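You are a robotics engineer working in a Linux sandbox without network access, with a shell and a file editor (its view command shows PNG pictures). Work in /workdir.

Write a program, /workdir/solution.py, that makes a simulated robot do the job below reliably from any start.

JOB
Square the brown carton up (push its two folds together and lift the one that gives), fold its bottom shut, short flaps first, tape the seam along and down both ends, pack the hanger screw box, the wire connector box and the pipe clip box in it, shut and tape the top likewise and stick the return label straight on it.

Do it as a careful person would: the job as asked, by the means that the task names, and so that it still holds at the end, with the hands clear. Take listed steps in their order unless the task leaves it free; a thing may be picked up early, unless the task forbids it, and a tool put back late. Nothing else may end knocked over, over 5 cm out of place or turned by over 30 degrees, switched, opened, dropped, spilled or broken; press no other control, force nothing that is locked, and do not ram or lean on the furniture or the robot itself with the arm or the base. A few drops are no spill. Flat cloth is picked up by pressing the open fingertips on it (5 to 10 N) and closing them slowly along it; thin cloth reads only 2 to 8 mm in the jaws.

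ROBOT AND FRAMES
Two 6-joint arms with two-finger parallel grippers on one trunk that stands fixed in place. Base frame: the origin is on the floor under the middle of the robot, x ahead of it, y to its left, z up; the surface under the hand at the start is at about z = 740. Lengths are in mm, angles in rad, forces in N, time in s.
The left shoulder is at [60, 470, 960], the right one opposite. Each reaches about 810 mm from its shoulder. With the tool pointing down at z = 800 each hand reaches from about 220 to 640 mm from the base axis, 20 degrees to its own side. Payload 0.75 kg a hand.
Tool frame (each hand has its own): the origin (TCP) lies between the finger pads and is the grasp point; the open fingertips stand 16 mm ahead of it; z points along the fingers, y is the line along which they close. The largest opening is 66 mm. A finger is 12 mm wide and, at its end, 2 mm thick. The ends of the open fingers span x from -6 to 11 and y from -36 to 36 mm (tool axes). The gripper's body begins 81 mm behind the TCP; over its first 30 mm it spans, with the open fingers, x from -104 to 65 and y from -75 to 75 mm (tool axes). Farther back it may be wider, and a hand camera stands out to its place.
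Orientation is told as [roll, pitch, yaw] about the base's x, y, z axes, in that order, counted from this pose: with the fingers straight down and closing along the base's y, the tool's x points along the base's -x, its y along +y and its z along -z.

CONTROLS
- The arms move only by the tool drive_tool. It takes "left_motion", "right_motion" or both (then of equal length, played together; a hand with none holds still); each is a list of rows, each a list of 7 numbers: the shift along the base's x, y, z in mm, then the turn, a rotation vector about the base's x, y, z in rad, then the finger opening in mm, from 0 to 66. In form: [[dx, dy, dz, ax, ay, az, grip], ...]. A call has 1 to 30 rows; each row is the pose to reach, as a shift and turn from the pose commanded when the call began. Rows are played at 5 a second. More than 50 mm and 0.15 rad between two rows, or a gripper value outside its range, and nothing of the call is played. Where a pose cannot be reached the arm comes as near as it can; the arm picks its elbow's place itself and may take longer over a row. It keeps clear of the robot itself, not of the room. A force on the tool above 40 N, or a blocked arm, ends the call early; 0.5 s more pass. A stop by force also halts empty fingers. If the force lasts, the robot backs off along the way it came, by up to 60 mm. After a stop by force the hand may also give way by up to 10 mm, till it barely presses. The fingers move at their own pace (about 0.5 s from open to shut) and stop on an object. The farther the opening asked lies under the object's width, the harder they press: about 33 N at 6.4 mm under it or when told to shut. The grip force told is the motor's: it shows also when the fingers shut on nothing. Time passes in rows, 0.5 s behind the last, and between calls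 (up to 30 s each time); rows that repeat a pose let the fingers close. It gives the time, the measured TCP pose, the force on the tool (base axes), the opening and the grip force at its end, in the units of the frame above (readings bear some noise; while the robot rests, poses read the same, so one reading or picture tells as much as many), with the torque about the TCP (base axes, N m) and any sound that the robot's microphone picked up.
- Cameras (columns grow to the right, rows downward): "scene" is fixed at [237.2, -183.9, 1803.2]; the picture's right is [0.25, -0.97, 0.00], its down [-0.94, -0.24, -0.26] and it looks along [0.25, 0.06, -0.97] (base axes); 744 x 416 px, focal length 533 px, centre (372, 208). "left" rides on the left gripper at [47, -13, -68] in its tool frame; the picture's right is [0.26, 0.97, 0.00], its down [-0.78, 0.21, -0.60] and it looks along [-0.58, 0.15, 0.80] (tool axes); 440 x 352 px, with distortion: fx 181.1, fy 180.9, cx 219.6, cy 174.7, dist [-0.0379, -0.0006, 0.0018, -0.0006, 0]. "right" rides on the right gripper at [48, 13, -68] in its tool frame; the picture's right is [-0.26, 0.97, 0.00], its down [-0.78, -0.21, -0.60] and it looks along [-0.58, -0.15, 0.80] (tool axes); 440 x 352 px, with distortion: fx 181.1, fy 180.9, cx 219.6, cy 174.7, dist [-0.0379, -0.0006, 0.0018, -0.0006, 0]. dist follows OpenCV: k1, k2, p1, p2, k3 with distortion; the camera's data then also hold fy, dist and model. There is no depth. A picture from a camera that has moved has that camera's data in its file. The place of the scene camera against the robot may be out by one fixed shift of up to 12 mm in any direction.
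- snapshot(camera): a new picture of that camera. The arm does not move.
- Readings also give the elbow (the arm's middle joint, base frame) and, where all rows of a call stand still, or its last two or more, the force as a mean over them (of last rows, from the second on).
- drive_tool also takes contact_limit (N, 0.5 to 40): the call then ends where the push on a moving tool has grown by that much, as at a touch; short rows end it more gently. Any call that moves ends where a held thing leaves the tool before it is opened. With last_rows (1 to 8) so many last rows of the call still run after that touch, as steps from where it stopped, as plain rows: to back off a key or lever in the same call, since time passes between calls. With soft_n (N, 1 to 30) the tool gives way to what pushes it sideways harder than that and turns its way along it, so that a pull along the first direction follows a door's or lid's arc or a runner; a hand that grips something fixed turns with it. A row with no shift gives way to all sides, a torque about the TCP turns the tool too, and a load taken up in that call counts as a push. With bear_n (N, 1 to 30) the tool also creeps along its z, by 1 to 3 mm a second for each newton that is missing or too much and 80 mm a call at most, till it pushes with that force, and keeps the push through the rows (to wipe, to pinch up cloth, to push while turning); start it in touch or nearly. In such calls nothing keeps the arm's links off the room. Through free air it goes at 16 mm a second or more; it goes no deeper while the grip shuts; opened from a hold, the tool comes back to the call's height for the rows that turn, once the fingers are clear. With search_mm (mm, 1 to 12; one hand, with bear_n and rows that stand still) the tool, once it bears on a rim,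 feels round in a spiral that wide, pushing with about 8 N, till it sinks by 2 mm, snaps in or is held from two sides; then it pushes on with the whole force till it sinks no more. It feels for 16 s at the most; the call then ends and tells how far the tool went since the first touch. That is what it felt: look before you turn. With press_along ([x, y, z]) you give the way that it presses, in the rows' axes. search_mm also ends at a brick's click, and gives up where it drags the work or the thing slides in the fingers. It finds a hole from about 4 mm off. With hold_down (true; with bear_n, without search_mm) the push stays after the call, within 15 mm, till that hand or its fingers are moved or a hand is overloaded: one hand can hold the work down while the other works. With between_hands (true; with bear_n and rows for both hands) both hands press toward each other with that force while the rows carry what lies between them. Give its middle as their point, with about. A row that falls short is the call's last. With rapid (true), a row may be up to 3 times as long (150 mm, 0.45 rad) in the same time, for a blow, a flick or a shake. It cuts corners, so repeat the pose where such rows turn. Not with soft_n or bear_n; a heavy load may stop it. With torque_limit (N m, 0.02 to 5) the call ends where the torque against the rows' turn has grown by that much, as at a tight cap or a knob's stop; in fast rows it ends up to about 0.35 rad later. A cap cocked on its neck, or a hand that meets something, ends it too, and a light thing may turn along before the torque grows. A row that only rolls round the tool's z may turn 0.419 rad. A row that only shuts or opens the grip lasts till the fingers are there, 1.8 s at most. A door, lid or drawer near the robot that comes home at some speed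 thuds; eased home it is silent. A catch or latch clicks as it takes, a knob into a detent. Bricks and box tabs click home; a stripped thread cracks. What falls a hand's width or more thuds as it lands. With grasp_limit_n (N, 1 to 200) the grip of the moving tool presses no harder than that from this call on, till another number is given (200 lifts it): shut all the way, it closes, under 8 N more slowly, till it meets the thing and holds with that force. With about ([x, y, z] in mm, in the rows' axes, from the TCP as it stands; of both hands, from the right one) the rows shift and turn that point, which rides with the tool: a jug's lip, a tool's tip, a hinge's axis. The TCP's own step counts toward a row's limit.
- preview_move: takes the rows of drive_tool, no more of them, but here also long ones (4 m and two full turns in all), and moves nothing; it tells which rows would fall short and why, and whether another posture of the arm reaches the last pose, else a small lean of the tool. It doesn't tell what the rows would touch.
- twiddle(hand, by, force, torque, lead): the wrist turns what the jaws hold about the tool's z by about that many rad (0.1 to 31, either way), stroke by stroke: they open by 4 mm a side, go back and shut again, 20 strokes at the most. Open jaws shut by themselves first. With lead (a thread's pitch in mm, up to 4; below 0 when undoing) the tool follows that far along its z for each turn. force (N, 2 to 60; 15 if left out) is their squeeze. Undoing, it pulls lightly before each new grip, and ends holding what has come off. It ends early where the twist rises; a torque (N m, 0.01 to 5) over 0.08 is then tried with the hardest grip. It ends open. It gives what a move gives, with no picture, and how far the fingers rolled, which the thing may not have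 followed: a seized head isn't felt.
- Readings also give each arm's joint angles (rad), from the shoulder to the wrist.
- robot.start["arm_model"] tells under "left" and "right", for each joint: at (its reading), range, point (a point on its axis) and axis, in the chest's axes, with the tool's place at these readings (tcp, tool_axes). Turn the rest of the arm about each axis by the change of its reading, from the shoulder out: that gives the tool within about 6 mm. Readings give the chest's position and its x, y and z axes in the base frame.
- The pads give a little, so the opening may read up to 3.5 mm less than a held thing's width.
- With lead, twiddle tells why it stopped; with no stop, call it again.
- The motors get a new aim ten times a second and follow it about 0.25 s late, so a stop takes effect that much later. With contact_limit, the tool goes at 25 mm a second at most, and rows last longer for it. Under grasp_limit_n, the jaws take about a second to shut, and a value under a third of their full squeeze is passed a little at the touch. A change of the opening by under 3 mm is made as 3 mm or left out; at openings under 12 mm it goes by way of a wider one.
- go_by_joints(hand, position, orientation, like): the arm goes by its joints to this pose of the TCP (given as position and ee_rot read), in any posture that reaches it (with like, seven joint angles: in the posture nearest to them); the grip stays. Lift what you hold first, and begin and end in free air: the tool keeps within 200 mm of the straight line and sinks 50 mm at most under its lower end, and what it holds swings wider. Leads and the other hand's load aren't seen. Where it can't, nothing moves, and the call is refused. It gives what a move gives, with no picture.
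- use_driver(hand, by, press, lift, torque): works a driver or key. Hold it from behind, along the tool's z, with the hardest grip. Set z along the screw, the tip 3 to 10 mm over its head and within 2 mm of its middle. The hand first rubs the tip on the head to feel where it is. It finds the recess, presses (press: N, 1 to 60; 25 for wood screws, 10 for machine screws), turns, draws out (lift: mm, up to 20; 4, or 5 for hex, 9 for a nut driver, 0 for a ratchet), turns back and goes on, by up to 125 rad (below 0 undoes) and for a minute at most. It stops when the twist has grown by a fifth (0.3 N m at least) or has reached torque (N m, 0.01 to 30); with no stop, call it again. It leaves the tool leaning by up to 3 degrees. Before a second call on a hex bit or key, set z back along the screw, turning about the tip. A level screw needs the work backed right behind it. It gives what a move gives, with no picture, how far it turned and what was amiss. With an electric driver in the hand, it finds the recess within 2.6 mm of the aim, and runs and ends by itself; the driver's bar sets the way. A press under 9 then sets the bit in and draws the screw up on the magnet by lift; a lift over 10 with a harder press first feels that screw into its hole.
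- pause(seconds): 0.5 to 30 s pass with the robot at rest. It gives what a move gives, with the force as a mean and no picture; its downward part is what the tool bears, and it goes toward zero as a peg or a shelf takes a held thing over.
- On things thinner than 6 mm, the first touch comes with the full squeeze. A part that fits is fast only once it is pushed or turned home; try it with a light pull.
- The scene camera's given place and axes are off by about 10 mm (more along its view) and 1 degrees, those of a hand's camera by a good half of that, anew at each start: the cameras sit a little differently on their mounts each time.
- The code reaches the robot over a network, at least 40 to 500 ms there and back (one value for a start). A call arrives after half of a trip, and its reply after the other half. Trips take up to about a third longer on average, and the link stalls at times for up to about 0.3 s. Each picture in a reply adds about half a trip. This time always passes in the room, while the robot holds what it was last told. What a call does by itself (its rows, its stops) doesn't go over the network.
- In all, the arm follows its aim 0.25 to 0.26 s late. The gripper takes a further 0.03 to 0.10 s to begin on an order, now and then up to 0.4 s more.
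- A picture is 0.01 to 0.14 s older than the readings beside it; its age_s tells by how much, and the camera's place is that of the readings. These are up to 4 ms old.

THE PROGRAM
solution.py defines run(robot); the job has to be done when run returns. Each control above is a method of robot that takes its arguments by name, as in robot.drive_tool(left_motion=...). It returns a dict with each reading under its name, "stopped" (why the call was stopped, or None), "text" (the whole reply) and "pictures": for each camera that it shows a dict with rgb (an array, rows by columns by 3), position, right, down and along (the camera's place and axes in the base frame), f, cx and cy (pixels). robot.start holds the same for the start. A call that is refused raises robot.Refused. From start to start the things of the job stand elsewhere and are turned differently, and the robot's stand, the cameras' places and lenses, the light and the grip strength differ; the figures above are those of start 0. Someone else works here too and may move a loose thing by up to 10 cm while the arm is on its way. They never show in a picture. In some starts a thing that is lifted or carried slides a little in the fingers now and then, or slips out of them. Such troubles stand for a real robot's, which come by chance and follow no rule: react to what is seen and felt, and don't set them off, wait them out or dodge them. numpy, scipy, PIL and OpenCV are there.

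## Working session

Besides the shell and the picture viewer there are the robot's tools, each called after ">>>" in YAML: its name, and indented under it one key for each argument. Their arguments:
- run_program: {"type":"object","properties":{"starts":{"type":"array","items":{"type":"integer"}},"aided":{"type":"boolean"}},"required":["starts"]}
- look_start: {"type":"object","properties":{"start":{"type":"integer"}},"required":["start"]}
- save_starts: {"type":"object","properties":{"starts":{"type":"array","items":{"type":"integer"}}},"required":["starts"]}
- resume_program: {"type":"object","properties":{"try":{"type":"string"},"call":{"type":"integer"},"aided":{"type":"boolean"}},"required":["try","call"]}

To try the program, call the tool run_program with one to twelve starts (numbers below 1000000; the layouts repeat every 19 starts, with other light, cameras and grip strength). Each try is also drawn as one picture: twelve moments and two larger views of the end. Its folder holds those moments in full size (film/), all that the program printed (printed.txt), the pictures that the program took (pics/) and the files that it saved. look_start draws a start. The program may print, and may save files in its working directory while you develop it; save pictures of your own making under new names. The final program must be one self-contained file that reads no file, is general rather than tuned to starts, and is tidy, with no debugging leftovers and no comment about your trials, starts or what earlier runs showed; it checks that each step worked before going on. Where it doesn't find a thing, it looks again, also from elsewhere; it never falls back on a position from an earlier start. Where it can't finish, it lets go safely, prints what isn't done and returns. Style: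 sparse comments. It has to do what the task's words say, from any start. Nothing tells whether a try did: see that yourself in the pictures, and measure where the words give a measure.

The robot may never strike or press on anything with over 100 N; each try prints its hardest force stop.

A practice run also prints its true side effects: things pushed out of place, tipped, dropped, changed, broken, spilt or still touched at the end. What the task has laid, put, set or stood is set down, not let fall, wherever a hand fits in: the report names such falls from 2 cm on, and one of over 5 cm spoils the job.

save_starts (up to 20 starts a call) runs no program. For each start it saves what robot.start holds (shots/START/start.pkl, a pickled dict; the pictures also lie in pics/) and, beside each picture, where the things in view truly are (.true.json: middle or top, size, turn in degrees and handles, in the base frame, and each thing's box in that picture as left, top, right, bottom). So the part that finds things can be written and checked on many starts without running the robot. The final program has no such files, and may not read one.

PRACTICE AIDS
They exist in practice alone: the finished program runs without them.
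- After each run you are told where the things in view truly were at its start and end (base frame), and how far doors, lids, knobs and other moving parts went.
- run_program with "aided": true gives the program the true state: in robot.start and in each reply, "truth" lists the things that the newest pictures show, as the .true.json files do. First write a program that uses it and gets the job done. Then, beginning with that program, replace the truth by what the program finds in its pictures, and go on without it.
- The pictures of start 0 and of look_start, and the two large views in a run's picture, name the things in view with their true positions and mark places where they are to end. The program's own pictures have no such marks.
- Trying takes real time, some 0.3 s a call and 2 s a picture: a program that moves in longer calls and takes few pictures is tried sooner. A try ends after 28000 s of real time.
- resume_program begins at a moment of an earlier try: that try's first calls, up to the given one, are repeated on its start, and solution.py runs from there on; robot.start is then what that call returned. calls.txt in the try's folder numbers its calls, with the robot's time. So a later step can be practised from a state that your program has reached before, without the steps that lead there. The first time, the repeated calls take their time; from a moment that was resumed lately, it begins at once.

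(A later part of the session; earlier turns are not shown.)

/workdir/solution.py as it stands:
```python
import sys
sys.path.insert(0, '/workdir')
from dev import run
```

```bash
cd /workdir; for s in 0 1 3 5 9 10; do echo "--- $s"; grep -v '^#' runs/144_start$s/log.txt | sed -n '/== drop 0/,$p' | grep -v "^   share\|^   fallen\|^== back\|held share" | cut -c1-110 | uniq | head -48; done
```

```text
--- 0
== drop 0 @call 35 pics 20 clock 80 real 86 cpu 15
   truth [[254.0, -501.0, 743.0]] [320.0, -557.0, 781.0] True
   found [ 260.1 -505.6  758. ] [ 327.7 -565.7  785.3]
   truth [[239.0, -453.0, 757.0]] [330.0, -477.0, 768.0] True
   found [ 249.7 -455.9  772. ] [ 157.9 -441.1  788.8]
   fetch (90, -24) 16.4
Trouble the fingers missed the tape gun 
   truth [[226.0, -505.0, 756.0]] [318.0, -481.0, 767.0] True
   found [ 233.3 -505.6  766. ] [ 325.5 -484.9  766. ]
   fetch (110, 0) -18.8
Trouble the tape gun slipped from the fingers 
   truth [[240.0, -497.0, 754.0]] [332.0, -478.0, 767.0] True
   found [ 244.4 -498.4  766. ] [ 337.4 -481.3  766. ]
   fetch (100, 0) -19.7
Trouble the tape gun slipped from the fingers 
   truth [[235.0, -498.0, 755.0]] [328.0, -480.0, 767.0] True
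   found [ 243.1 -496.9  766. ] [ 336.5 -482.3  766. ]
   fetch (100, 0) -19.7
Trouble the fingers missed the tape gun 
== end @call 145 pics 48 clock 316 real 331 cpu 47
--- 1
== drop 0 @call 46 pics 24 clock 92 real 97 cpu 22
   truth [[389.0, -378.0, 770.0]] [474.0, -420.0, 776.0] True
   found [ 388.7 -376.8  766. ] [ 473.5 -418.8  766. ]
   fetch (90, 0) -20.0
   gun off by [-0.6  1.2  0. ] 0.6
FETCHED
== drop 1 @call 96 pics 35 clock 187 real 199 cpu 30
Trouble in test the tape gun slipped from the fingers
   truth [[288.0, -586.0, 758.0]] [378.0, -570.0, 785.0] True
   found [ 293.8 -583.2  772. ] [ 385.4 -566.9  788.8]
   truth [[293.0, -597.0, 762.0]] [379.0, -632.0, 786.0] True
   found [ 299.1 -598.3  772. ] [ 385.6 -632.6  788.8]
   fetch (-130, 18) 9.0
Trouble the tape gun slipped from the fingers 
   truth [[293.0, -597.0, 762.0]] [379.0, -632.0, 786.0] False
Trouble the tape gun is not to be seen 
   truth [[293.0, -597.0, 762.0]] [379.0, -632.0, 786.0] False
Trouble the tape gun is not to be seen 
   truth [[293.0, -597.0, 762.0]] [379.0, -632.0, 786.0] False
Trouble the tape gun is not to be seen 
== end @call 173 pics 58 clock 298 real 317 cpu 44
--- 3
== drop 0 @call 32 pics 19 clock 67 real 79 cpu 17
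   truth [[431.0, -481.0, 781.0]] [418.0, -575.0, 792.0] True
   found [ 433.  -488.2  772. ] [ 420.8 -580.4  788.8]
   truth [[503.0, -493.0, 781.0]] [503.0, -588.0, 792.0] True
   found [ 506.3 -500.   772. ] [ 505.3 -593.1  788.8]
   fetch (120, -36) 44.4
Trouble the fingers missed the tape gun 
   truth [[506.0, -490.0, 781.0]] [502.0, -584.0, 792.0] True
   found [ 509.  -498.4  772. ] [ 505.1 -591.4  788.8]
   truth [[406.0, -472.0, 769.0]] [398.0, -567.0, 769.0] True
   found [ 405.3 -480.1  769. ] [ 399.8 -574.5  769. ]
   fetch (-90, 0) -20.0
   gun off by [5.6 4.  0. ] 0.5
FETCHED
== drop 1 @call 137 pics 45 clock 291 real 314 cpu 45
   truth [[360.0, -251.0, 769.0]] [350.0, -345.0, 769.0] True
   found [ 357.9 -260.   769. ] [ 350.2 -354.2  769. ]
   fetch (-90, 0) -20.0
   gun off by [1.1 1.8 0. ] 0.8
FETCHED
== drop 2 @call 187 pics 56 clock 394 real 426 cpu 53
   truth [[525.0, -516.0, 781.0]] [443.0, -564.0, 792.0] True
   found [ 520.2 -521.3  772. ] [ 439.9 -568.2  788.8]
   truth [[540.0, -545.0, 781.0]] [488.0, -624.0, 792.0] True
   found [ 540.3 -552.4  772. ] [ 489.  -630.   788.8]
   fetch (130, -36) 44.6
Trouble an arm was stopped on its way 
   gun off by [-0.   5.9  0. ] 1.3
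   truth [[446.0, -830.0, 769.0]] [528.0, -781.0, 769.0] True
   found [ 453.4 -826.8  769. ] [ 532.7 -775.4  769. ]
   gun off by [0.8 5.5 0. ] 1.0
FETCHED
== drop 3 @call 278 pics 80 clock 585 real 605 cpu 75
   truth [[272.0, -550.0, 751.0]] [357.0, -576.0, 783.0] True
   found [ 274.4 -552.4  772. ] [ 363.8 -578.2  788.8]
   truth [[289.0, -503.0, 757.0]] [380.0, -499.0, 785.0] True
   found [ 293.3 -502.2  772. ] [ 386.3 -499.7  788.8]
   fetch (-130, 18) 9.0
Trouble the fingers missed the tape gun 
   truth [[283.0, -532.0, 755.0]] [373.0, -520.0, 784.0] True
   found [ 288.3 -530.9  772. ] [ 380.5 -518.3  788.8]
   truth [[285.0, -557.0, 757.0]] [372.0, -581.0, 785.0] True
   found [ 289.  -559.4  772. ] [ 378.8 -583.6  788.8]
   fetch (-130, 18) 9.0
Trouble the fingers missed the tape gun 
   truth [[270.0, -597.0, 748.0]] [358.0, -605.0, 783.0] True
   found [ 273.1 -596.5  772. ] [ 365.6 -605.8  788.8]
   truth [[276.0, -536.0, 752.0]] [364.0, -518.0, 784.0] True
--- 5
== drop 0 @call 29 pics 18 clock 46 real 54 cpu 12
   truth [[484.0, -626.0, 1073.0]] [478.0, -606.0, 980.0] False
Trouble the tape gun is not to be seen 
   truth [[484.0, -626.0, 1073.0]] [478.0, -606.0, 980.0] False
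Trouble the tape gun is not to be seen 
   truth [[484.0, -626.0, 1073.0]] [478.0, -606.0, 980.0] False
Trouble the tape gun is not to be seen 
   truth [[484.0, -626.0, 1073.0]] [478.0, -606.0, 980.0] False
Trouble the tape gun is not to be seen 
== end @call 92 pics 37 clock 117 real 126 cpu 15
--- 9
== drop 0 @call 29 pics 18 clock 51 real 60 cpu 12
   truth [[259.0, -660.0, 769.0]] [351.0, -681.0, 769.0] True
   found [ 274.8 -662.9  769. ] [ 182.5 -642.   769. ]
   fetch (-90, 0) -20.0
Trouble the tape gun is not to be seen 
   truth [[460.0, -674.0, 761.0]] [555.0, -667.0, 767.0] True
   found [ 473.4 -670.6  766. ] [ 567.8 -664.4  766. ]
   fetch (90, 0) -20.0
   gun off by [ 3.6 -0.8  0. ] -0.3
FETCHED
== drop 1 @call 120 pics 40 clock 232 real 257 cpu 31
   truth [[348.0, -333.0, 784.0]] [403.0, -410.0, 800.0] True
   found [ 362.  -331.7  772. ] [ 417.2 -406.5  788.8]
   truth [[243.0, -372.0, 764.0]] [299.0, -449.0, 772.0] True
   found [ 253.1 -375.8  769. ] [ 310.4 -451.   769. ]
   fetch (-120, -6) -11.2
   gun off by [1.2 0.6 0. ] 1.5
FETCHED
== drop 2 @call 185 pics 56 clock 352 real 391 cpu 44
   truth [[510.0, -666.0, 1061.0]] [505.0, -647.0, 968.0] False
Trouble the tape gun is not to be seen 
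   truth [[510.0, -666.0, 1061.0]] [505.0, -647.0, 968.0] False
Trouble the tape gun is not to be seen 
   truth [[510.0, -666.0, 1061.0]] [505.0, -647.0, 968.0] False
Trouble the tape gun is not to be seen 
   truth [[510.0, -666.0, 1061.0]] [505.0, -647.0, 968.0] False
Trouble the tape gun is not to be seen 
== end @call 248 pics 75 clock 432 real 483 cpu 48
--- 10
== drop 0 @call 32 pics 19 clock 66 real 79 cpu 15
   truth [[457.0, -687.0, 1074.0]] [445.0, -671.0, 981.0] False
Trouble the tape gun is not to be seen 
   truth [[457.0, -687.0, 1074.0]] [445.0, -671.0, 981.0] False
Trouble the tape gun is not to be seen 
   truth [[457.0, -687.0, 1074.0]] [445.0, -671.0, 981.0] False
Trouble the tape gun is not to be seen 
   truth [[457.0, -687.0, 1074.0]] [445.0, -671.0, 981.0] False
Trouble the tape gun is not to be seen 
== end @call 95 pics 38 clock 155 real 169 cpu 19
```

```bash
cd /workdir; ls; cat cfg.py | head -60; sed -n '/def raise_gun/,/def seal/p' src/d_steps.py
```

```text
__pycache__
aid.py
aided.py
build.py
cfg.py
cfg_full.py
cfg_pre.py
dev.py
ed.py
ends.py
fake.py
final_a.py
last.sh
lg.sh
lgs.sh
lib.py
lk.py
maps.py
mont.py
old
pics
pv.py
resume.txt
rng.sh
runs
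shots
slides.py
sm.sh
solution.py
src
src_bak_0300
src_bak_0540
src_bak_0700
src_bak_1030
src_bak_1530
src_bak_1800
src_bak_2100
src_bak_2330
start0
strips.py
stub_solution.py
t1.py
t2.py
t3.py
t4.py
tape.sh
tbox.py
tbp.py
tcal.py
tcal2.py
tcal3.py
tcarry.py
tdepth.py
tdraw.py
tedge.py
tf.py
tfin.py
tfit.py
tflap.py
tgrip.py
tgun.py
tl.py
tlay.py
tls.py
tmarg.py
tplan.py
tsmall.py
tsnd.py
tsq.py
tt.py
ttape.py
twall.py
twall2.py
twhere.py
v
wall.py
wallpics.py
exec(open('/workdir/aided.py').read())
def main(s):
    s.watch=0
    s.survey(); rnd=np.random.default_rng(int(abs(s.gun.c[1])*10))
    for i in range(4):
        s.mark(f'drop {i}')
        try:
            s.take_gun()
            while True:
                pose=(vec(rnd.uniform(380,540),rnd.uniform(-680,-540),TABLE+rnd.uniform(290,380)),aim(rnd.uniform(-20,60),rnd.uniform(15,45))@turn(X,rnd.uniform(-10,10)))
                if reaches('right',*pose,570): break
            s.travel({'right':pose})
            s.grip('right',66); s.wait(1.5); s.load={}
            s.shift('right',40*Z)
        except Failed as e: log('Trouble in test',e)
        for j in range(4):
            try:
                s.release(); s.fetch_gun(); log('FETCHED'); break
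            except Exception as e: log('Trouble',e,'' if isinstance(e,Failed) else __import__('traceback').format_exc()[-600:])
        else: return
orig=Aided.see_fallen_gun
def sfg(s):
    try: o,A=orig(s)
    finally: t=s.truth['red tape gun']; log('   truth',t['handles'],t['centre'],s.has('red tape gun'))
    log('   found',o,o+A@vec(93,17,0)); return o,A
Aided.see_fallen_gun=sfg
    def raise_gun(self, p, R, ahead):
        """Lift the gun by its handle and let it swing down under the fingertips."""
        self.load['right'], self.gun_lost = 'tape gun', True
        self.go({'right': [within_reach('right', p + a * ahead + b * Z, R, 555) for a, b in ((20, 100), (70, 200), (50, 320))]}, step=20)
        self.check_load()

    def take_gun(self):
        left = self.gun
        gun = self.hover_over_gun()
        if not self.gun_place or (norm(gun.c - left.c) > 30 and not self.gun_lost):
            self.gun_place = gun
        self.grip_gun(-100)
        p = gun.at(-100, 17, 42)
        self.raise_gun(p, aim(gun.az, 0), gun.e)
        self.travel({'right': within_reach('right', level(p + 30 * gun.e, TABLE + 360), aim(gun.az, LEAN['right'] + 3), 555)})
        self.let_hang('right', LEVER['right'] - ROLLER_AT[0])

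    def come_to(self, p, R):
        """Bring the right hand down to a pose from as high up as it can be held so."""
        high = (within_reach('right', level(p, z), R, 570) for z in (1080, 1020, 960))
        self.travel({'right': [next((pose for pose in high if reaches('right', *pose)), (p, R)), (p, R)]})
        self.settle({'right': (p, R)}, 4)

    def topple_gun(self, origin, axes):
        """Push a gun that stands on edge over, toward the room that there is."""
        roll = level(origin + axes @ ROLL.mean(0), TABLE + 88)
        way = max(axes[:, 2], -axes[:, 2], key=lambda way: way @ (vec(440, -580, 0) - roll))
        for tilt in range(0, 70, 10):
            p, R = tip_at(roll - 62 * way, aim(azimuth(roll - SHOULDER['right']), tilt))
            if reaches('right', p, R, 575):
                break
        self.jaws['right'] = 0
        self.come_to(*within_reach('right', p + 70 * Z, R))
        self.land('right', p, R)
        self.shift('right', 115 * way, step=10)
        self.lift('right', 140)

    def pick_up_gun(self, origin, axes):
        others = [TOP, PLATFORM, self.feeder, self.footprint()]

        def grasp(lean, roll, back=0):
            R = axes @ turn(X, roll) @ turn(Y, 90 - lean)
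            return tip_at(origin - 7 * axes[:, 0] + (3 - back) * R[:, 2], R)

        def awkward(way):
            (p, R), before = grasp(*way), grasp(*way, 80)
            return (abs(way[1]) + 20 * R[2, 2] + 20 * max(0, 5 - hand_gap(p + 15 * Z, R, others)) + max(0, stretch('right', p, R) - 560)
                    + 300 * (not (reaches('right', p, R, 600) and reaches('right', *before, 606))))

        way = min(itertools.product(range(-130, 131, 10), range(-36, 37, 6)), key=awkward)
        log('   fetch', way, awkward(way))
        if awkward(way) > 150:
            raise Failed('the tape gun is out of reach')
        p, R = grasp(*way)
        self.come_to(*grasp(*way, 80))
        for back in 25, 0, 0:
            self.shift('right', grasp(*way, back)[0] - self.pose('right')[0], step=12)
        self.grip('right', 0)
        if not 15 < self.opening('right') < 27:
            self.grip('right', 66)
            raise Failed('the fingers missed the tape gun')
        self.raise_gun(p, R, level(axes[:, 0], 0))
        self.travel({'right': (vec(380, -560, TABLE + 460), aim(self.gun_place.az, LEAN['right'] + 3))})
        self.held[1] = LEVER['right'] - ROLLER_AT[0]

    def fetch_gun(self):
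        """Bring a gun that has fallen back to its place."""
        frame = self.see_fallen_gun()
        if abs(frame[1][2, 1]) > .8:
            self.topple_gun(*frame)
            frame = self.see_fallen_gun()
        self.gun = gun_thing(*frame)
        if frame[1][2, 2] > .9 and norm(self.gun.c - self.gun_place.c) < 100 and abs(self.gun.az - self.gun_place.az) < 40:
            self.slide_gun(self.gun_place)
        else:
            self.pick_up_gun(*frame)
            self.put_gun_back()
        self.gun_lost, self.fetchings = False, 0
        self.home()

    def let_hang(self, hand, along, *cameras):
        """Ease the grip, so that the gun hangs about plumb, and see how it does."""
        self.check_load()
        self.grip(hand, 0, 10, 8)
        self.grip(hand, 0, 200, 5)
        self.check_load()
        down = self.pose(hand)[1].T @ -Z
        self.held = vec(np.degrees(np.arctan2(down[0], down[2])), along, 0, 10 * SIDE[hand])
        self.see_held_gun(hand, hand, 'scene', *cameras)

    def gun_pose(self, hand, place, slope):
        """Tool pose for a place (along, across, up) of the roller; along and the handle point to the hand's side."""
        k = self.carton
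        lean = np.degrees(np.arctan2(self.nose[0], self.nose[2] - TIP))
        if hand == 'left' and slope > 25:
            lean = min(lean, 18)
        for less in range(0, 40, 2):
            R = turn(k.f, SIDE[hand] * (slope - 90)) @ aim(k.az - 90, lean - less)
            pose = within_reach(hand, k.at(SIDE[hand] * place[0], *place[1:]) - R @ self.nose, R)
            roll, bend = joints(hand, *pose)[3:5] * (-SIDE[hand], 1)
            cramped = slope < 12 and norm((pose[0] - WRIST * R[:, 2] - SHOULDER[hand])[:2]) < 185 and less < 16
            if -1 < roll < 2.7 and (bend > .55 or bend * np.sin(roll) > .2) and not cramped:
                break
        return pose

    def roller(self, hand, pose=None):
        p, R = pose or self.pose(hand)
        return self.carton.local(p + R @ self.nose) * (SIDE[hand], 1, 1)

    def lay_strip(self, hand):
        """From the middle of the seam to the hand's own end and down that wall."""
        k, off = self.carton, np.zeros(3)

        def roll(*stations, step=8):
            self.sounds.clear()
            self.go({hand: [self.gun_pose(hand, off + (along, 0, up), slope) for along, up, slope in stations]}, step=step)
            self.gst((stations[-1], self.sounds), hand)
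            self.check_load()
            return ' '.join(self.sounds)

        def hover(along, up, slope):
            for _ in range(3):
                # From above, its height in the fingers hardly shows.
                self.held[2] = 0
                self.see_held_gun(hand, 'scene')
                miss = (along, 0, up) - self.roller(hand)
                if abs(miss[1]) < 5 and norm(miss) < 10:
                    break
                off[:] = self.roller(hand, self.cmd[hand]) - self.roller(hand)
                roll((along, up, slope), step=14)
            log('off', off, self.nose)

        roll((120, 160, 45), (-12, 150, 18), step=28)
        hover(-12, 100, 18)
        # The tape takes only astride the seam; where it does not, the seam lies beside where it was seen.
        for beside in 0, 12, -24:
            k = self.carton = Thing(k.at(0, beside), k.az)
            up = next((up for up in range(60, -25, -10) if 'rip' in roll((-12, up, 18))), None)
            if up is not None:
                break
            roll((-12, 80, 18), step=14)
        else:
            raise Failed('the tape does not take')
        up, deepest = up - 23 - 4 * self.tapings, up - 42
        roll((-12, up, 18))
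        for again in True, False:
            heard = ''
            for along, slope in (20, 18), (52, 18), (84, 16), (114, 14):
                up = max(deepest, up - 4 * (along == 84) - 6 * ('rip' not in heard and along > 20))
                heard = roll((along, up, slope), step=10)
                off[1] -= .5 * self.roller(hand)[1]
                if again and 'snap' in heard and along > 20:
                    # The strip broke off where the roller bore too lightly.
                    up = max(deepest, up - 6)
                    roll((along, up + 55, 18), (0, up + 55, 18), (0, up, 18), step=12)
                    break
            else:
                break
        self.flaps_taped = True
        roll((152, up, 9), step=5)
        self.press(HANDS[hand == 'left'], 24, tries=1, hold_down=True)
        inward, seat = -SIDE[hand] * k.e, self.held[1]
        for force in vec(4, 5.5, 7) + (k.c[2] == ON_BOTTOM) + self.tapings:
            # Off the edge the gun sags and swings in the fingers, and against the wall it swerves away from the robot.
            for along in 156, 146:
                self.see_held_gun(hand, 'scene')
                self.gst(((-1,), []), hand)
                off[:] = self.roller(hand, self.cmd[hand]) - self.roller(hand) - (0, 7, 0)
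                roll((along, 32, 4))
            self.sounds.clear()
            self.press(hand, force, inward, tries=1)
            self.gst(((0,), self.sounds), hand)
            for height in 42, 24, 8:
                _, across, up = self.roller(hand)
                self.shift(hand, (height - up) * Z - .6 * across * k.f, step=6, bear_n=force, press_along=list(inward))
                self.gst(((height,), self.sounds), hand)
            if 'rip' in ' '.join(self.sounds).split('snap')[0] and self.roller(hand)[2] < 24:
                break
        self.held[1] = seat
        along, off[1], up = self.roller(hand, self.cmd[hand]) - off * (1, 0, 1)
        roll((along - 6, up + 10, 30), (along - 12, up + 25, 60), step=14)
        roll((190, 70, 65), (245, 140, 70), step=20)

    def pass_gun(self, giver, taker):
        """Hand the hanging gun over above the carton."""
        tips = {h: vec(270, -110, self.carton.c[2] + 105 + LEVER[h]) for h in HANDS}
        R = {'left': aim(-90, 80), 'right': aim(90, LEAN['right'] + 3)}
        back = R[taker][:, 2] * -1
        self.jaws[taker] = 66
        self.travel({giver: tip_at(tips[giver] + 30 * Z, R[giver]),
                     taker: tip_at(tips[taker] + 60 * back + SIDE[taker] * 130 * Y, R[taker])})
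        self.settle({giver: tip_at(tips[giver], R[giver])}, 5)
        self.let_hang(giver, self.held[1], *{'right'} - {giver})
        if giver == 'right':
            self.handle_seat = self.see_handle()
        deeper, checked = 0, taker == 'left'
        for _ in range(4):
            origin, axes = hanging_gun(giver, self.pose(giver), *self.held)
            goal = origin + (ROLLER_AT[0] - LEVER[taker]) * axes[:, 0] - (13 * back if taker == 'left' else 3 * back - (11 + deeper) * Y)
            self.shift(taker, goal + 50 * back - self.tip(taker), step=20)
            self.settle({taker: tip_at(goal + 45 * back, R[taker])}, 2.5)
            self.shift(taker, goal - self.tip(taker), step=10)
            self.settle({taker: tip_at(goal, R[taker])}, 3)
            self.grip(taker, 0)
            self.gpose(taker)
            if 18 < self.opening(taker) < 27:
                short = 0 if checked else self.see_handle() - self.handle_seat
                log('   short', short)
                if short < 6:
                    break
                deeper, checked = min(short, 12), True
            else:
                deeper = 0
            self.grip(taker, 66)
            self.shift(taker, 60 * back, step=20)
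            self.see_held_gun(giver, 'right', 'scene')
        else:
            raise Failed('the tape gun could not be handed over')
        self.grip(giver, 66)
        self.load, self.held[1] = {taker: 'tape gun'}, LEVER[taker] - ROLLER_AT[0]
        self.shift(giver, -50 * R[giver][:, 2] + SIDE[giver] * 90 * Y, step=20)
        self.gpose(taker)
        self.check_load()

    def hold_carton(self, hand):
        k = self.carton
        self.jaws[hand] = 66
        p, R = tip_at(k.at(SIDE[hand] * 85, 0, 56), aim(k.az + 90 + 90 * SIDE[hand], 45))
        self.travel({hand: (p + 80 * Z + SIDE[hand] * 30 * k.e, R)})
        self.land(hand, p + 14 * Z, R)
        self.press(hand, 12, hold_down=True)

    def let_go(self, hand):
        self.sync(hand)
        self.shift(hand, 90 * Z + SIDE[hand] * 90 * self.carton.e)
        self.home(hand)

    def put_gun_back(self):
        """Set the gun's head down, lower its handle toward the robot and push it straight."""
        if 'left' in self.load:
            self.pass_gun('left', 'right')
            self.home('left')
        self.mark('back')
        gun = self.gun = self.gun_place
        self.let_hang('right', self.held[1])
        radius = ROLLER_AT[0] + self.held[1] + 4
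        head = gun.at(145, 17, 29)

        def at(slope, lean):
            return within_reach('right', *tip_at(head + radius * (sin(slope) * Z - cos(slope) * gun.e), aim(gun.az, lean)))

        p, R = at(66, 55)
        self.travel({'right': [(level(p, self.cmd['right'][0][2]), aim(gun.az, 28)), (p + 90 * Z, R)]})
        self.go({'right': (p + 15 * Z, R)}, step=10)
        self.grip('right', 0, 15, 4)
        self.check_load()
        self.go({'right': [at(52, 35), at(38, 15), at(24, 0), at(10, 0)]}, step=14)
        self.check_load()
        self.shift('right', at(0, 0)[0] - 3 * Z - self.pose('right')[0], step=6)
        self.grip('right', 56)
        self.load = {}
        self.shift('right', 120 * Z)
        self.slide_gun(gun)
        self.gun_lost = False

    def slide_gun(self, place):
        for again in True, True, False:
            gun = self.hover_over_gun()
            log('   gun off by', gun.c - place.c, gun.az - place.az)
            if not again or (norm(gun.c - place.c) < 22 and abs(gun.az - place.az) < 12):
                break
            self.grip_gun(-55)
            self.go({'right': (place.at(-55, 17, 55), aim(place.az, 0))}, step=10, swing=.06)
            self.settle({'right': (place.at(-55, 17, 44), aim(place.az, 0))}, 4)
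            self.grip('right', 56)
            self.shift('right', 120 * Z)

    def tape(self, bare):
        """Each hand tapes its half of the seam while the other holds the carton; the left one does so already."""
        self.take_gun()
        self.gpose('right')
        if 'right' in bare:
            self.see_standing(hidden=True)
            self.go({'right': self.gun_pose('right', (330, 0, 60), 75)})
            self.mark('strip1')
            self.lay_strip('right')
            self.mark('pass1')
            self.let_go('left')
        if 'left' in bare:
            self.pass_gun('right', 'left')
            self.travel({'left': tip_at(vec(320, 220, self.carton.c[2] + 105 + LEVER['left']), aim(0, LEAN['left'])), 'right': HOME['right']})
            self.let_hang('left', self.held[1])
            self.gpose('left')
            self.mark('strip2')
            self.see_standing(hidden=True)
            self.hold_carton('right')
            self.lay_strip('left')
            self.mark('pass2')
            self.let_go('right')
        else:
            self.home('left')
        self.put_gun_back()
        self.home()

    # ---- the label

    def take_label(self, hand, skew, roll):
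        self.jaws[hand] = 30
        p, R = label_grip(self.label, skew, roll, 40)
        self.travel({hand: [(p + 140 * Z, R), (p + 12 * Z, R)]})
        self.settle({hand: (p, R)}, 2, 3)
        label = find_label(self.view('scene'), self.on_table)
        if not label or norm(label.c - self.label.c) > 12:
            raise Failed('the label was moved')
        p, R = label_grip(label, skew, roll)
        self.shift(hand, p - self.pose(hand)[0], step=8)
        self.settle({hand: (p, R)}, 2.5, 1)
        self.grip(hand, 0)
        p, R = self.cmd[hand]
        self.go({hand: [(p - 30 * label.e + 20 * Z, R), (p - 40 * label.e + 125 * Z, R)]}, step=12)
        self.label_hold = hand, turn(Z, -label.az) @ R

    def lay_label(self, hand, grasp):
        """Lower the label's free end on the carton, where the other hand pins it, and slip the fingers out."""
        k, s, other = self.carton, SIDE[hand], HANDS[hand == 'left']
        az, off = k.az + 90 + 90 * s, np.zeros(3)
        R = turn(Z, az) @ grasp

        def tips(e, up):
            return within_reach(hand, *tip_at(k.at(s * (e + nearer), LABEL_PLACE, TOP_FACE + up) - off, R))

        # The hand's body has to clear the carton's end, and the arm has to reach.
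        clear = round(abs(wrap(azimuth(R[:, 2]) - az)) * .75)
        nearer = next((e for e in range(clear, 45, 5) if stretch(hand, *tip_at(k.at(s * (25 + e), LABEL_PLACE, TOP_FACE + 78), R)) < 594), 45)
        log('nearer', nearer)
        self.travel({hand: tips(25, 100)})
        seen = self.glance(False)
        if norm(seen.c - k.c) > 10 or abs(seen.az - k.az) > 3:
            k, az, R = seen, az + seen.az - k.az, turn(Z, seen.az - k.az) @ R
            self.go({hand: tips(25, 100)})
        self.carton = k
        for _ in range(3):
            self.settle({hand: tips(25, 78)}, 2.5)
            self.lab('hover')
            held = self.see_held_label(hand, az)
            if held is None and find_label(self.view('scene'), self.on_table):
                self.label_hold = None
                raise Failed('the fingers missed the label')
            if held is None:
                break
            off = held[1] * heading(az - 90)
            if abs(held[2]) < 2.5:
                break
            R = turn(Z, -held[2]) @ R
            self.go({hand: (self.cmd[hand][0] + tips(25, 78)[0] - self.pose(hand)[0], turn(Z, -held[2]) @ self.cmd[hand][1])})
        for e, up in (26, 45), (34, 25), (40, 10):
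            self.shift(hand, tips(e, up)[0] - self.pose(hand)[0], step=8)
            self.lab(up)
        self.jaws[other] = 40
        p, Q = tip_at(k.at(k.local(self.tip(hand))[0] - s * 45, LABEL_PLACE, TOP_FACE), aim(k.az + 90 - 90 * s, 35))
        self.travel({other: (p + 90 * Z - s * 40 * k.e, Q)})
        self.land(other, p + 14 * Z, Q)
        self.press(other, 8, hold_down=True)
        self.lab('pressed')
        self.grip(hand, 14)
        self.label_hold, self.label_laid = None, True
        self.shift(hand, -45 * R[:, 2], step=6)
        self.lab('drawn')
        self.shift(hand, 100 * Z + s * 50 * k.e)
        self.sync(other)
        self.shift(other, 90 * Z)
        self.home()

    def dab_label(self, label):
        """Press the label on all over; wiping would drag the carton along."""
        k = self.carton
        hand = 'right' if k.c[1] < 80 else 'left'
        self.jaws[hand] = 50
        R = aim(k.az + 90 + 90 * SIDE[hand], 30)
        spots = [tip_at(k.at(*label.at(SIDE[hand] * e)), R)[0] for e in (44, 22, 0, -22, -44)]
        self.travel({hand: (spots[0] + 70 * Z, R)})
        self.land(hand, spots[0] + 20 * Z, R)
        for p in spots:
            self.shift(hand, level(p - self.pose(hand)[0], 0), step=12)
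            self.press(hand, 7, tries=3)
            self.lab('dab')
            self.sync(hand)
            self.shift(hand, 28 * Z, step=14)
        self.withdraw(**{hand: 80 * Z})

    def stick_label(self):
        k = self.see_standing()
        if not (self.label_hold or self.label_laid and self.see_stuck_label()):
            self.see_label()
            self.home()
            _, hand, skew, roll, place = plan_label(self.label, self.obstacles(), self.edges, k)
            log(hand, skew, roll, place.c, place.az)
            # The fingers cannot draw the heavy carton toward the robot, so only a miss to the side is made good.
            for _ in range(2):
                if abs(place.c[1] - k.c[1]) > 20 or place.c[0] > k.c[0] + 20:
                    k = self.slide(place)
            self.mark('take')
            self.take_label(hand, skew, roll)
            self.mark('lay')
            self.glance(False)
        if self.label_hold:
            self.lay_label(*self.label_hold)
        label = self.see_stuck_label()
        if not label:
            raise Failed('the label is not on the carton')
        self.dab_label(label)
        label = self.see_stuck_label()
        if not label:
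            raise Failed('the label came off')
        log('label at', label.c, label.az)
        self.lab('end')
        if abs(label.az) > 8:
            print(f'The label is {abs(label.az):.0f} degrees askew.')

    def steps(self):
        return [('clear the table', self.clear_table), ('square the carton up', self.stand_up), ('shut and tape its bottom', self.seal),
                ('turn it over', self.turn_over), ('open its top', self.spread_flap),
                *[(f'pack the {name}', self.pack_box, name) for name in PACKING],
                ('shut and tape its top', self.seal), ('stick the label on', self.stick_label)]
```

```bash
cd /workdir; cp final_a.py solution.py; cmp solution.py runs/140_start1000/solution.py && echo same-as-run-140; ls -lat --time-style=full-iso runs | head -5; ls -la --time-style=full-iso src
```

```text
same-as-run-140
total 1184
drwxr-xr-x   5 agent agent  4096 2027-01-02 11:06:04.973701456 +0000 144_start3
drwxr-xr-x   5 agent agent  4096 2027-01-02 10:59:36.833685085 +0000 144_start9
drwxr-xr-x   5 agent agent  4096 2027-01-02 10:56:54.841678252 +0000 144_start0
drwxr-xr-x   5 agent agent  4096 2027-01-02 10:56:38.781677575 +0000 144_start1
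total 140
drwxr-xr-x  2 agent agent  4096 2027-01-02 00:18:23.068260400 +0000 .
drwxr-xr-x 18 agent agent  4096 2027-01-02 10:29:58.714591594 +0000 ..
-rw-r--r--  1 agent agent 11548 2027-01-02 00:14:52.020127287 +0000 a_base.py
-rw-r--r--  1 agent agent  8554 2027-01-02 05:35:38.464795599 +0000 b_world.py
-rw-r--r--  1 agent agent 29768 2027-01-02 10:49:46.058094928 +0000 c_core.py
-rw-r--r--  1 agent agent 10009 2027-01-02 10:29:58.705411638 +0000 c_eyes.py
-rw-r--r--  1 agent agent 59664 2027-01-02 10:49:56.250664338 +0000 d_steps.py
-rw-r--r--  1 agent agent   382 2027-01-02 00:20:13.139550369 +0000 e_run.py
```

>>> look_start:
  start: 0

```text
clock: 0.0
left_position: [288.9, 0.8, 1062.6]
left_ee_rot: [0.005, 0.002, -0.005]
left_ft_force: [1.3, -0.7, -0.1]
left_ft_torque: [0.04, 0.0, 0.01]
left_opening: 66.0
left_gripper_force: 0.1
left_joint angles: [1.117, 0.78, 0.0, 0.339, 0.0, 2.028, 1.112]
left_elbow: [171.0, 241.9, 1130.9]
right_position: [446.2, -332.1, 1023.8]
right_ee_rot: [-0.001, 0.014, 0.003]
right_ft_force: [0.9, -0.2, 0.4]
right_ft_torque: [0.01, 0.02, -0.02]
right_opening: 66.0
right_gripper_force: 0.0
right_joint angles: [0.342, 0.185, 0.0, 1.454, 0.002, 1.517, 0.339]
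right_elbow: [167.0, -431.8, 1244.1]
chest position: [0.0, 0.1, 960.0]
chest axes: [[1.0, 0.0, 0.0], [0.0, 1.0, 0.0], [0.0, 0.0, 1.0]]
pictures: runs/145_start0/pics/000_scene.png, runs/145_start0/pics/000_right.png, runs/145_start0/pics/000_left.png
```

```bash
cd /workdir; grep -n "GUN_RESTS" -A14 src/c_core.py | head -90; sed -n '/def see_fallen_gun/,/def [a-z_]*(self/p' src/c_eyes.py; grep -n "ROLL\b\|PLATE\|ROLLER_AT" src/*.py | head -30; sed -n '/def seal/,/def raise_gun/p' src/d_steps.py | head -90
```

```text
266:GUN_RESTS = ((np.eye(3), 29), (turn(X, 180), 26), (turn(Y, 48.5) @ turn(X, -90), 166), (turn(Y, -20.6) @ turn(X, -90), 32),
267-             (turn(Y, -6.4) @ turn(X, 90), 18))
268-
269-
270-def gun_faces(view, origin, axes):
271-    eye = (view.eye - origin) @ axes
272-    roll = [(ROLL, AMBER, True)] + [(HUB + 26 * np.sign(eye[2]) * Z, RED, True)] * int(abs(eye[2]) > 40)
273-    parts = sorted([[(HANDLE, RED, True)], roll, [(ROLLER, GREY, False)]], key=lambda part: -norm(part[0][0].mean(0) - eye))
274-    parts += [[(PLATE, 0, True)]] * int(eye[2] < -40)
275-    return [(origin + corners @ axes.T, code, outlined) for part in parts for corners, code, outlined in part]
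276-
277-
278-def gun_thing(origin, axes):
279-    return Thing(level(origin + axes @ vec(93, 17, 0), TABLE), azimuth(axes[:, 0]), GUN)
280-
--
283:    return vec(x, y, TABLE + GUN_RESTS[rest][1]), turn(Z, az) @ GUN_RESTS[rest][0]
284-
285-
286-# ---------------------------------------------------------------- calibration
287-
288-def ground(z=TABLE, grain=2.):
289-    x, y = np.meshgrid(np.arange(150, 760, grain), np.arange(-880, 540, grain))
290-    return np.dstack([x, y, np.full_like(x, z)])
291-
292-
293-def wood_grain(view, points):
294-    """The pattern of the table as seen from above, and where it shows well."""
295-    light, red, yellow = view.tones(1.)
296-    wood = np.float32((red > 0) & (red + yellow > .15) & (red + yellow < 1.1) & (light > np.percentile(light, 90) - 1.3))
297-    d, top = points - view.eye, view.sample(light, points)
--
498:    for rest, (_, height) in enumerate(GUN_RESTS):
499-        def score(x):
500-            return sum(view.score(gun_faces(view, *lying_gun(*x, rest))) for view in views)
501-
502-        places = [view.on_level(spot, TABLE + height) for view, spot in spots]
503-        seeds = [max(((*p[:2], az) for az in range(0, 360, 12)), key=score) for p in places if 200 < p[0] < 850 and p[1] < 200]
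504-        fits += [(*maximise(score, seed, (15, 15, 6), 10, 24), rest) for seed in sorted(seeds, key=score)[-3:]]
505-    log('   fallen', [(round(fit), I(x), rest) for fit, x, rest in sorted(fits, key=lambda fit: -fit[0])[::3]])
506-    fit, x, rest = max(fits, key=lambda fit: fit[0], default=(0, 0, 0))
507-    return lying_gun(*x, rest) if fit > 1000 else None
508-
509-
510-def taped(scene, close, k, side):
511-    """Whether tape runs from the seam's middle down one end: it changes the top's colour and reddens the wall."""
512-    points = np.array([[k.at(side * e, f, TOP_FACE) for f in (-42, -38, -34, -15, -11, -7, 7, 11, 15, 34, 38, 42)] for e in range(0, 116, 10)])
    def see_fallen_gun(self):
        self.jaws['right'] = 66
        self.home()
        views = [self.view('scene')]
        for y in -800, -620, -440:
            self.travel({'right': (vec(370, y, 1090), aim(0, 0))})
            views.append(self.view('right'))
        found = find_fallen_gun(views)
        if found:
            self.travel({'right': (level(found[0] + 60 * found[1][:, 0] - 70 * X, 1060), aim(0, 0))})
            found = find_fallen_gun(views + [self.view('right')])
        if not found:
            raise Failed('the tape gun is not to be seen')
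        return found

    def see_held_gun(self, hand, *cameras):
src/c_core.py:262:ROLL, HUB, ROLLER = drum(123, 23, 53, -25, 25), drum(123, 23, 37, 0), drum(230, -31, 13, -28, 28)
src/c_core.py:263:ROLLER_AT = vec(230, -31, 0)
src/c_core.py:264:PLATE = np.array([(56, -17, -29), (56, 42, -29), (168, 43, -29), (250, -30, -29), (243, -41, -29)], float)
src/c_core.py:272:    roll = [(ROLL, AMBER, True)] + [(HUB + 26 * np.sign(eye[2]) * Z, RED, True)] * int(abs(eye[2]) > 40)
src/c_core.py:274:    parts += [[(PLATE, 0, True)]] * int(eye[2] < -40)
src/c_eyes.py:147:        self.nose = origin + axes @ ROLLER_AT
src/d_steps.py:781:        self.let_hang('right', LEVER['right'] - ROLLER_AT[0])
src/d_steps.py:791:        roll = level(origin + axes @ ROLL.mean(0), TABLE + 88)
src/d_steps.py:829:        self.held[1] = LEVER['right'] - ROLLER_AT[0]
src/d_steps.py:964:            goal = origin + (ROLLER_AT[0] - LEVER[taker]) * axes[:, 0] - (13 * back if taker == 'left' else 3 * back - (11 + deeper) * Y)
src/d_steps.py:985:        self.load, self.held[1] = {taker: 'tape gun'}, LEVER[taker] - ROLLER_AT[0]
src/d_steps.py:1011:        radius = ROLLER_AT[0] + self.held[1] + 4
    def seal(self):
        """Shut the upper flaps and tape them, or do what is missing of that."""
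        if self.gun_lost and self.fetchings < 4:
            self.fetchings += 1
            self.fetch_gun()
        if self.carton.c[2] == ON_BOTTOM and self.flaps['front'] < 40:
            self.flaps['right'] = min(self.flaps['right'], 55)
        self.line_up(*(() if self.flaps_taped else FLAPS[2:] if min(self.flaps[h] for h in HANDS) > 82 else HANDS))
        bare = HANDS
        if min(self.flaps.values()) < 76 and not self.flaps_taped:
            self.shut()
        else:
            bare = self.bare_halves()
            if 'right' in bare:
                self.hold_carton('left')
        if bare:
            self.mark('tape')
            self.tape(bare)
            self.mark('check')
            self.tapings += 1
            if self.bare_halves():
                if self.tapings < 4:
                    raise Failed('some of the seam is bare')
                print('Some of the seam may still be bare.')
        self.tapings, self.flaps_taped = 0, False

    # ---- packing

    def spread_flap(self):
        """Bend the far flap outward, so that it lets the hand in."""
        k = self.line_up('back')
        if self.flaps['back'] < -12:
            return
        self.jaws['left'] = 0
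        self.pinch_flap('front')

        def at(a):
            return tip_at(flap_point(k, 'back', 54, a, 55, -5), aim(k.az + 180 + np.interp(a, (-60, 0), (22, 5)), 35))

        p, R = at(25)
        self.travel({'left': [(p + 80 * Z + 60 * k.e, R), (p + 60 * Z, R)]})
        self.land('left', p, R)
        self.track({'left': [at(a) for a in (5, -12, -28, -42, -52, -60)]}, step=7)
        self.wait(1)
        self.go({'left': [at(-35), (at(-35)[0] + 110 * Z + 60 * k.e, at(-35)[1])]}, step=20)
        self.sync('right')
        self.grip('right', 66)
        self.shift('right', 80 * Z, step=20)
        self.home()
        self.flaps['back'] = -18
        self.see_standing('back')
        if self.flaps['back'] > -8:
            raise Failed('the far flap sprang back')

    def pack_box(self, name):
        plan = PACKING[name]
        self.places['top'] = self.line_up()
        height = self.pick_box('left', name, 10)
        if not height and Thing(self.carton.c, self.carton.az, (LENGTH, WIDTH, WALL)).distance(self.boxes[name].c) == 0:
            print(f'The {name} has slipped into the carton.')
            del self.boxes[name]
            return self.home('left')
        if not height:
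            self.park(name)
            height = self.pick_box('left', name, 10)
        if not height:
            raise Failed(f'the {name} is awkward to take')
        self.lift('left', ON_BOTTOM + 230 - self.cmd['left'][0][2])
        self.check_load()
        k = self.see_standing(hidden=True)
        R = aim(k.az + 180, plan['tilt'])
        floor = TABLE + 2 * CARD + plan['on'] + height

        def at(e, f, z):
            return within_reach('left', level(k.at(e - plan['ahead'], f), z), R)

        e, top = plan['e'] + plan['slide'], ON_BOTTOM + 200
        self.travel({'left': [at(e / 2 + 110, 18, top + 30), at(e / 2, 18, top)]})
        stations = [(e / 2, 18, top - 100), (e / 2, 11, floor + 65), (e, 4, floor + 50), (e, 4, floor + 12)]
        for station in stations + [(plan['e'], 4, floor + 10)] * (plan['slide'] > 0):
            self.shift('left', at(*station)[0] - self.pose('left')[0], step=20)
            self.check_load()
            log('   at', k.local(self.pose('left')[0]), k.local(at(*station)[0]))
        self.shift('left', (floor - 3 - self.pose('left')[0][2]) * Z, step=7)
        self.check_load()
        log('   set down', self.pose('left')[0][2] - floor)
        if self.pose('left')[0][2] > floor + 30:
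            raise Failed(f'the {name} does not go down')
        self.grip('left', 66)
        del self.load['left']
```

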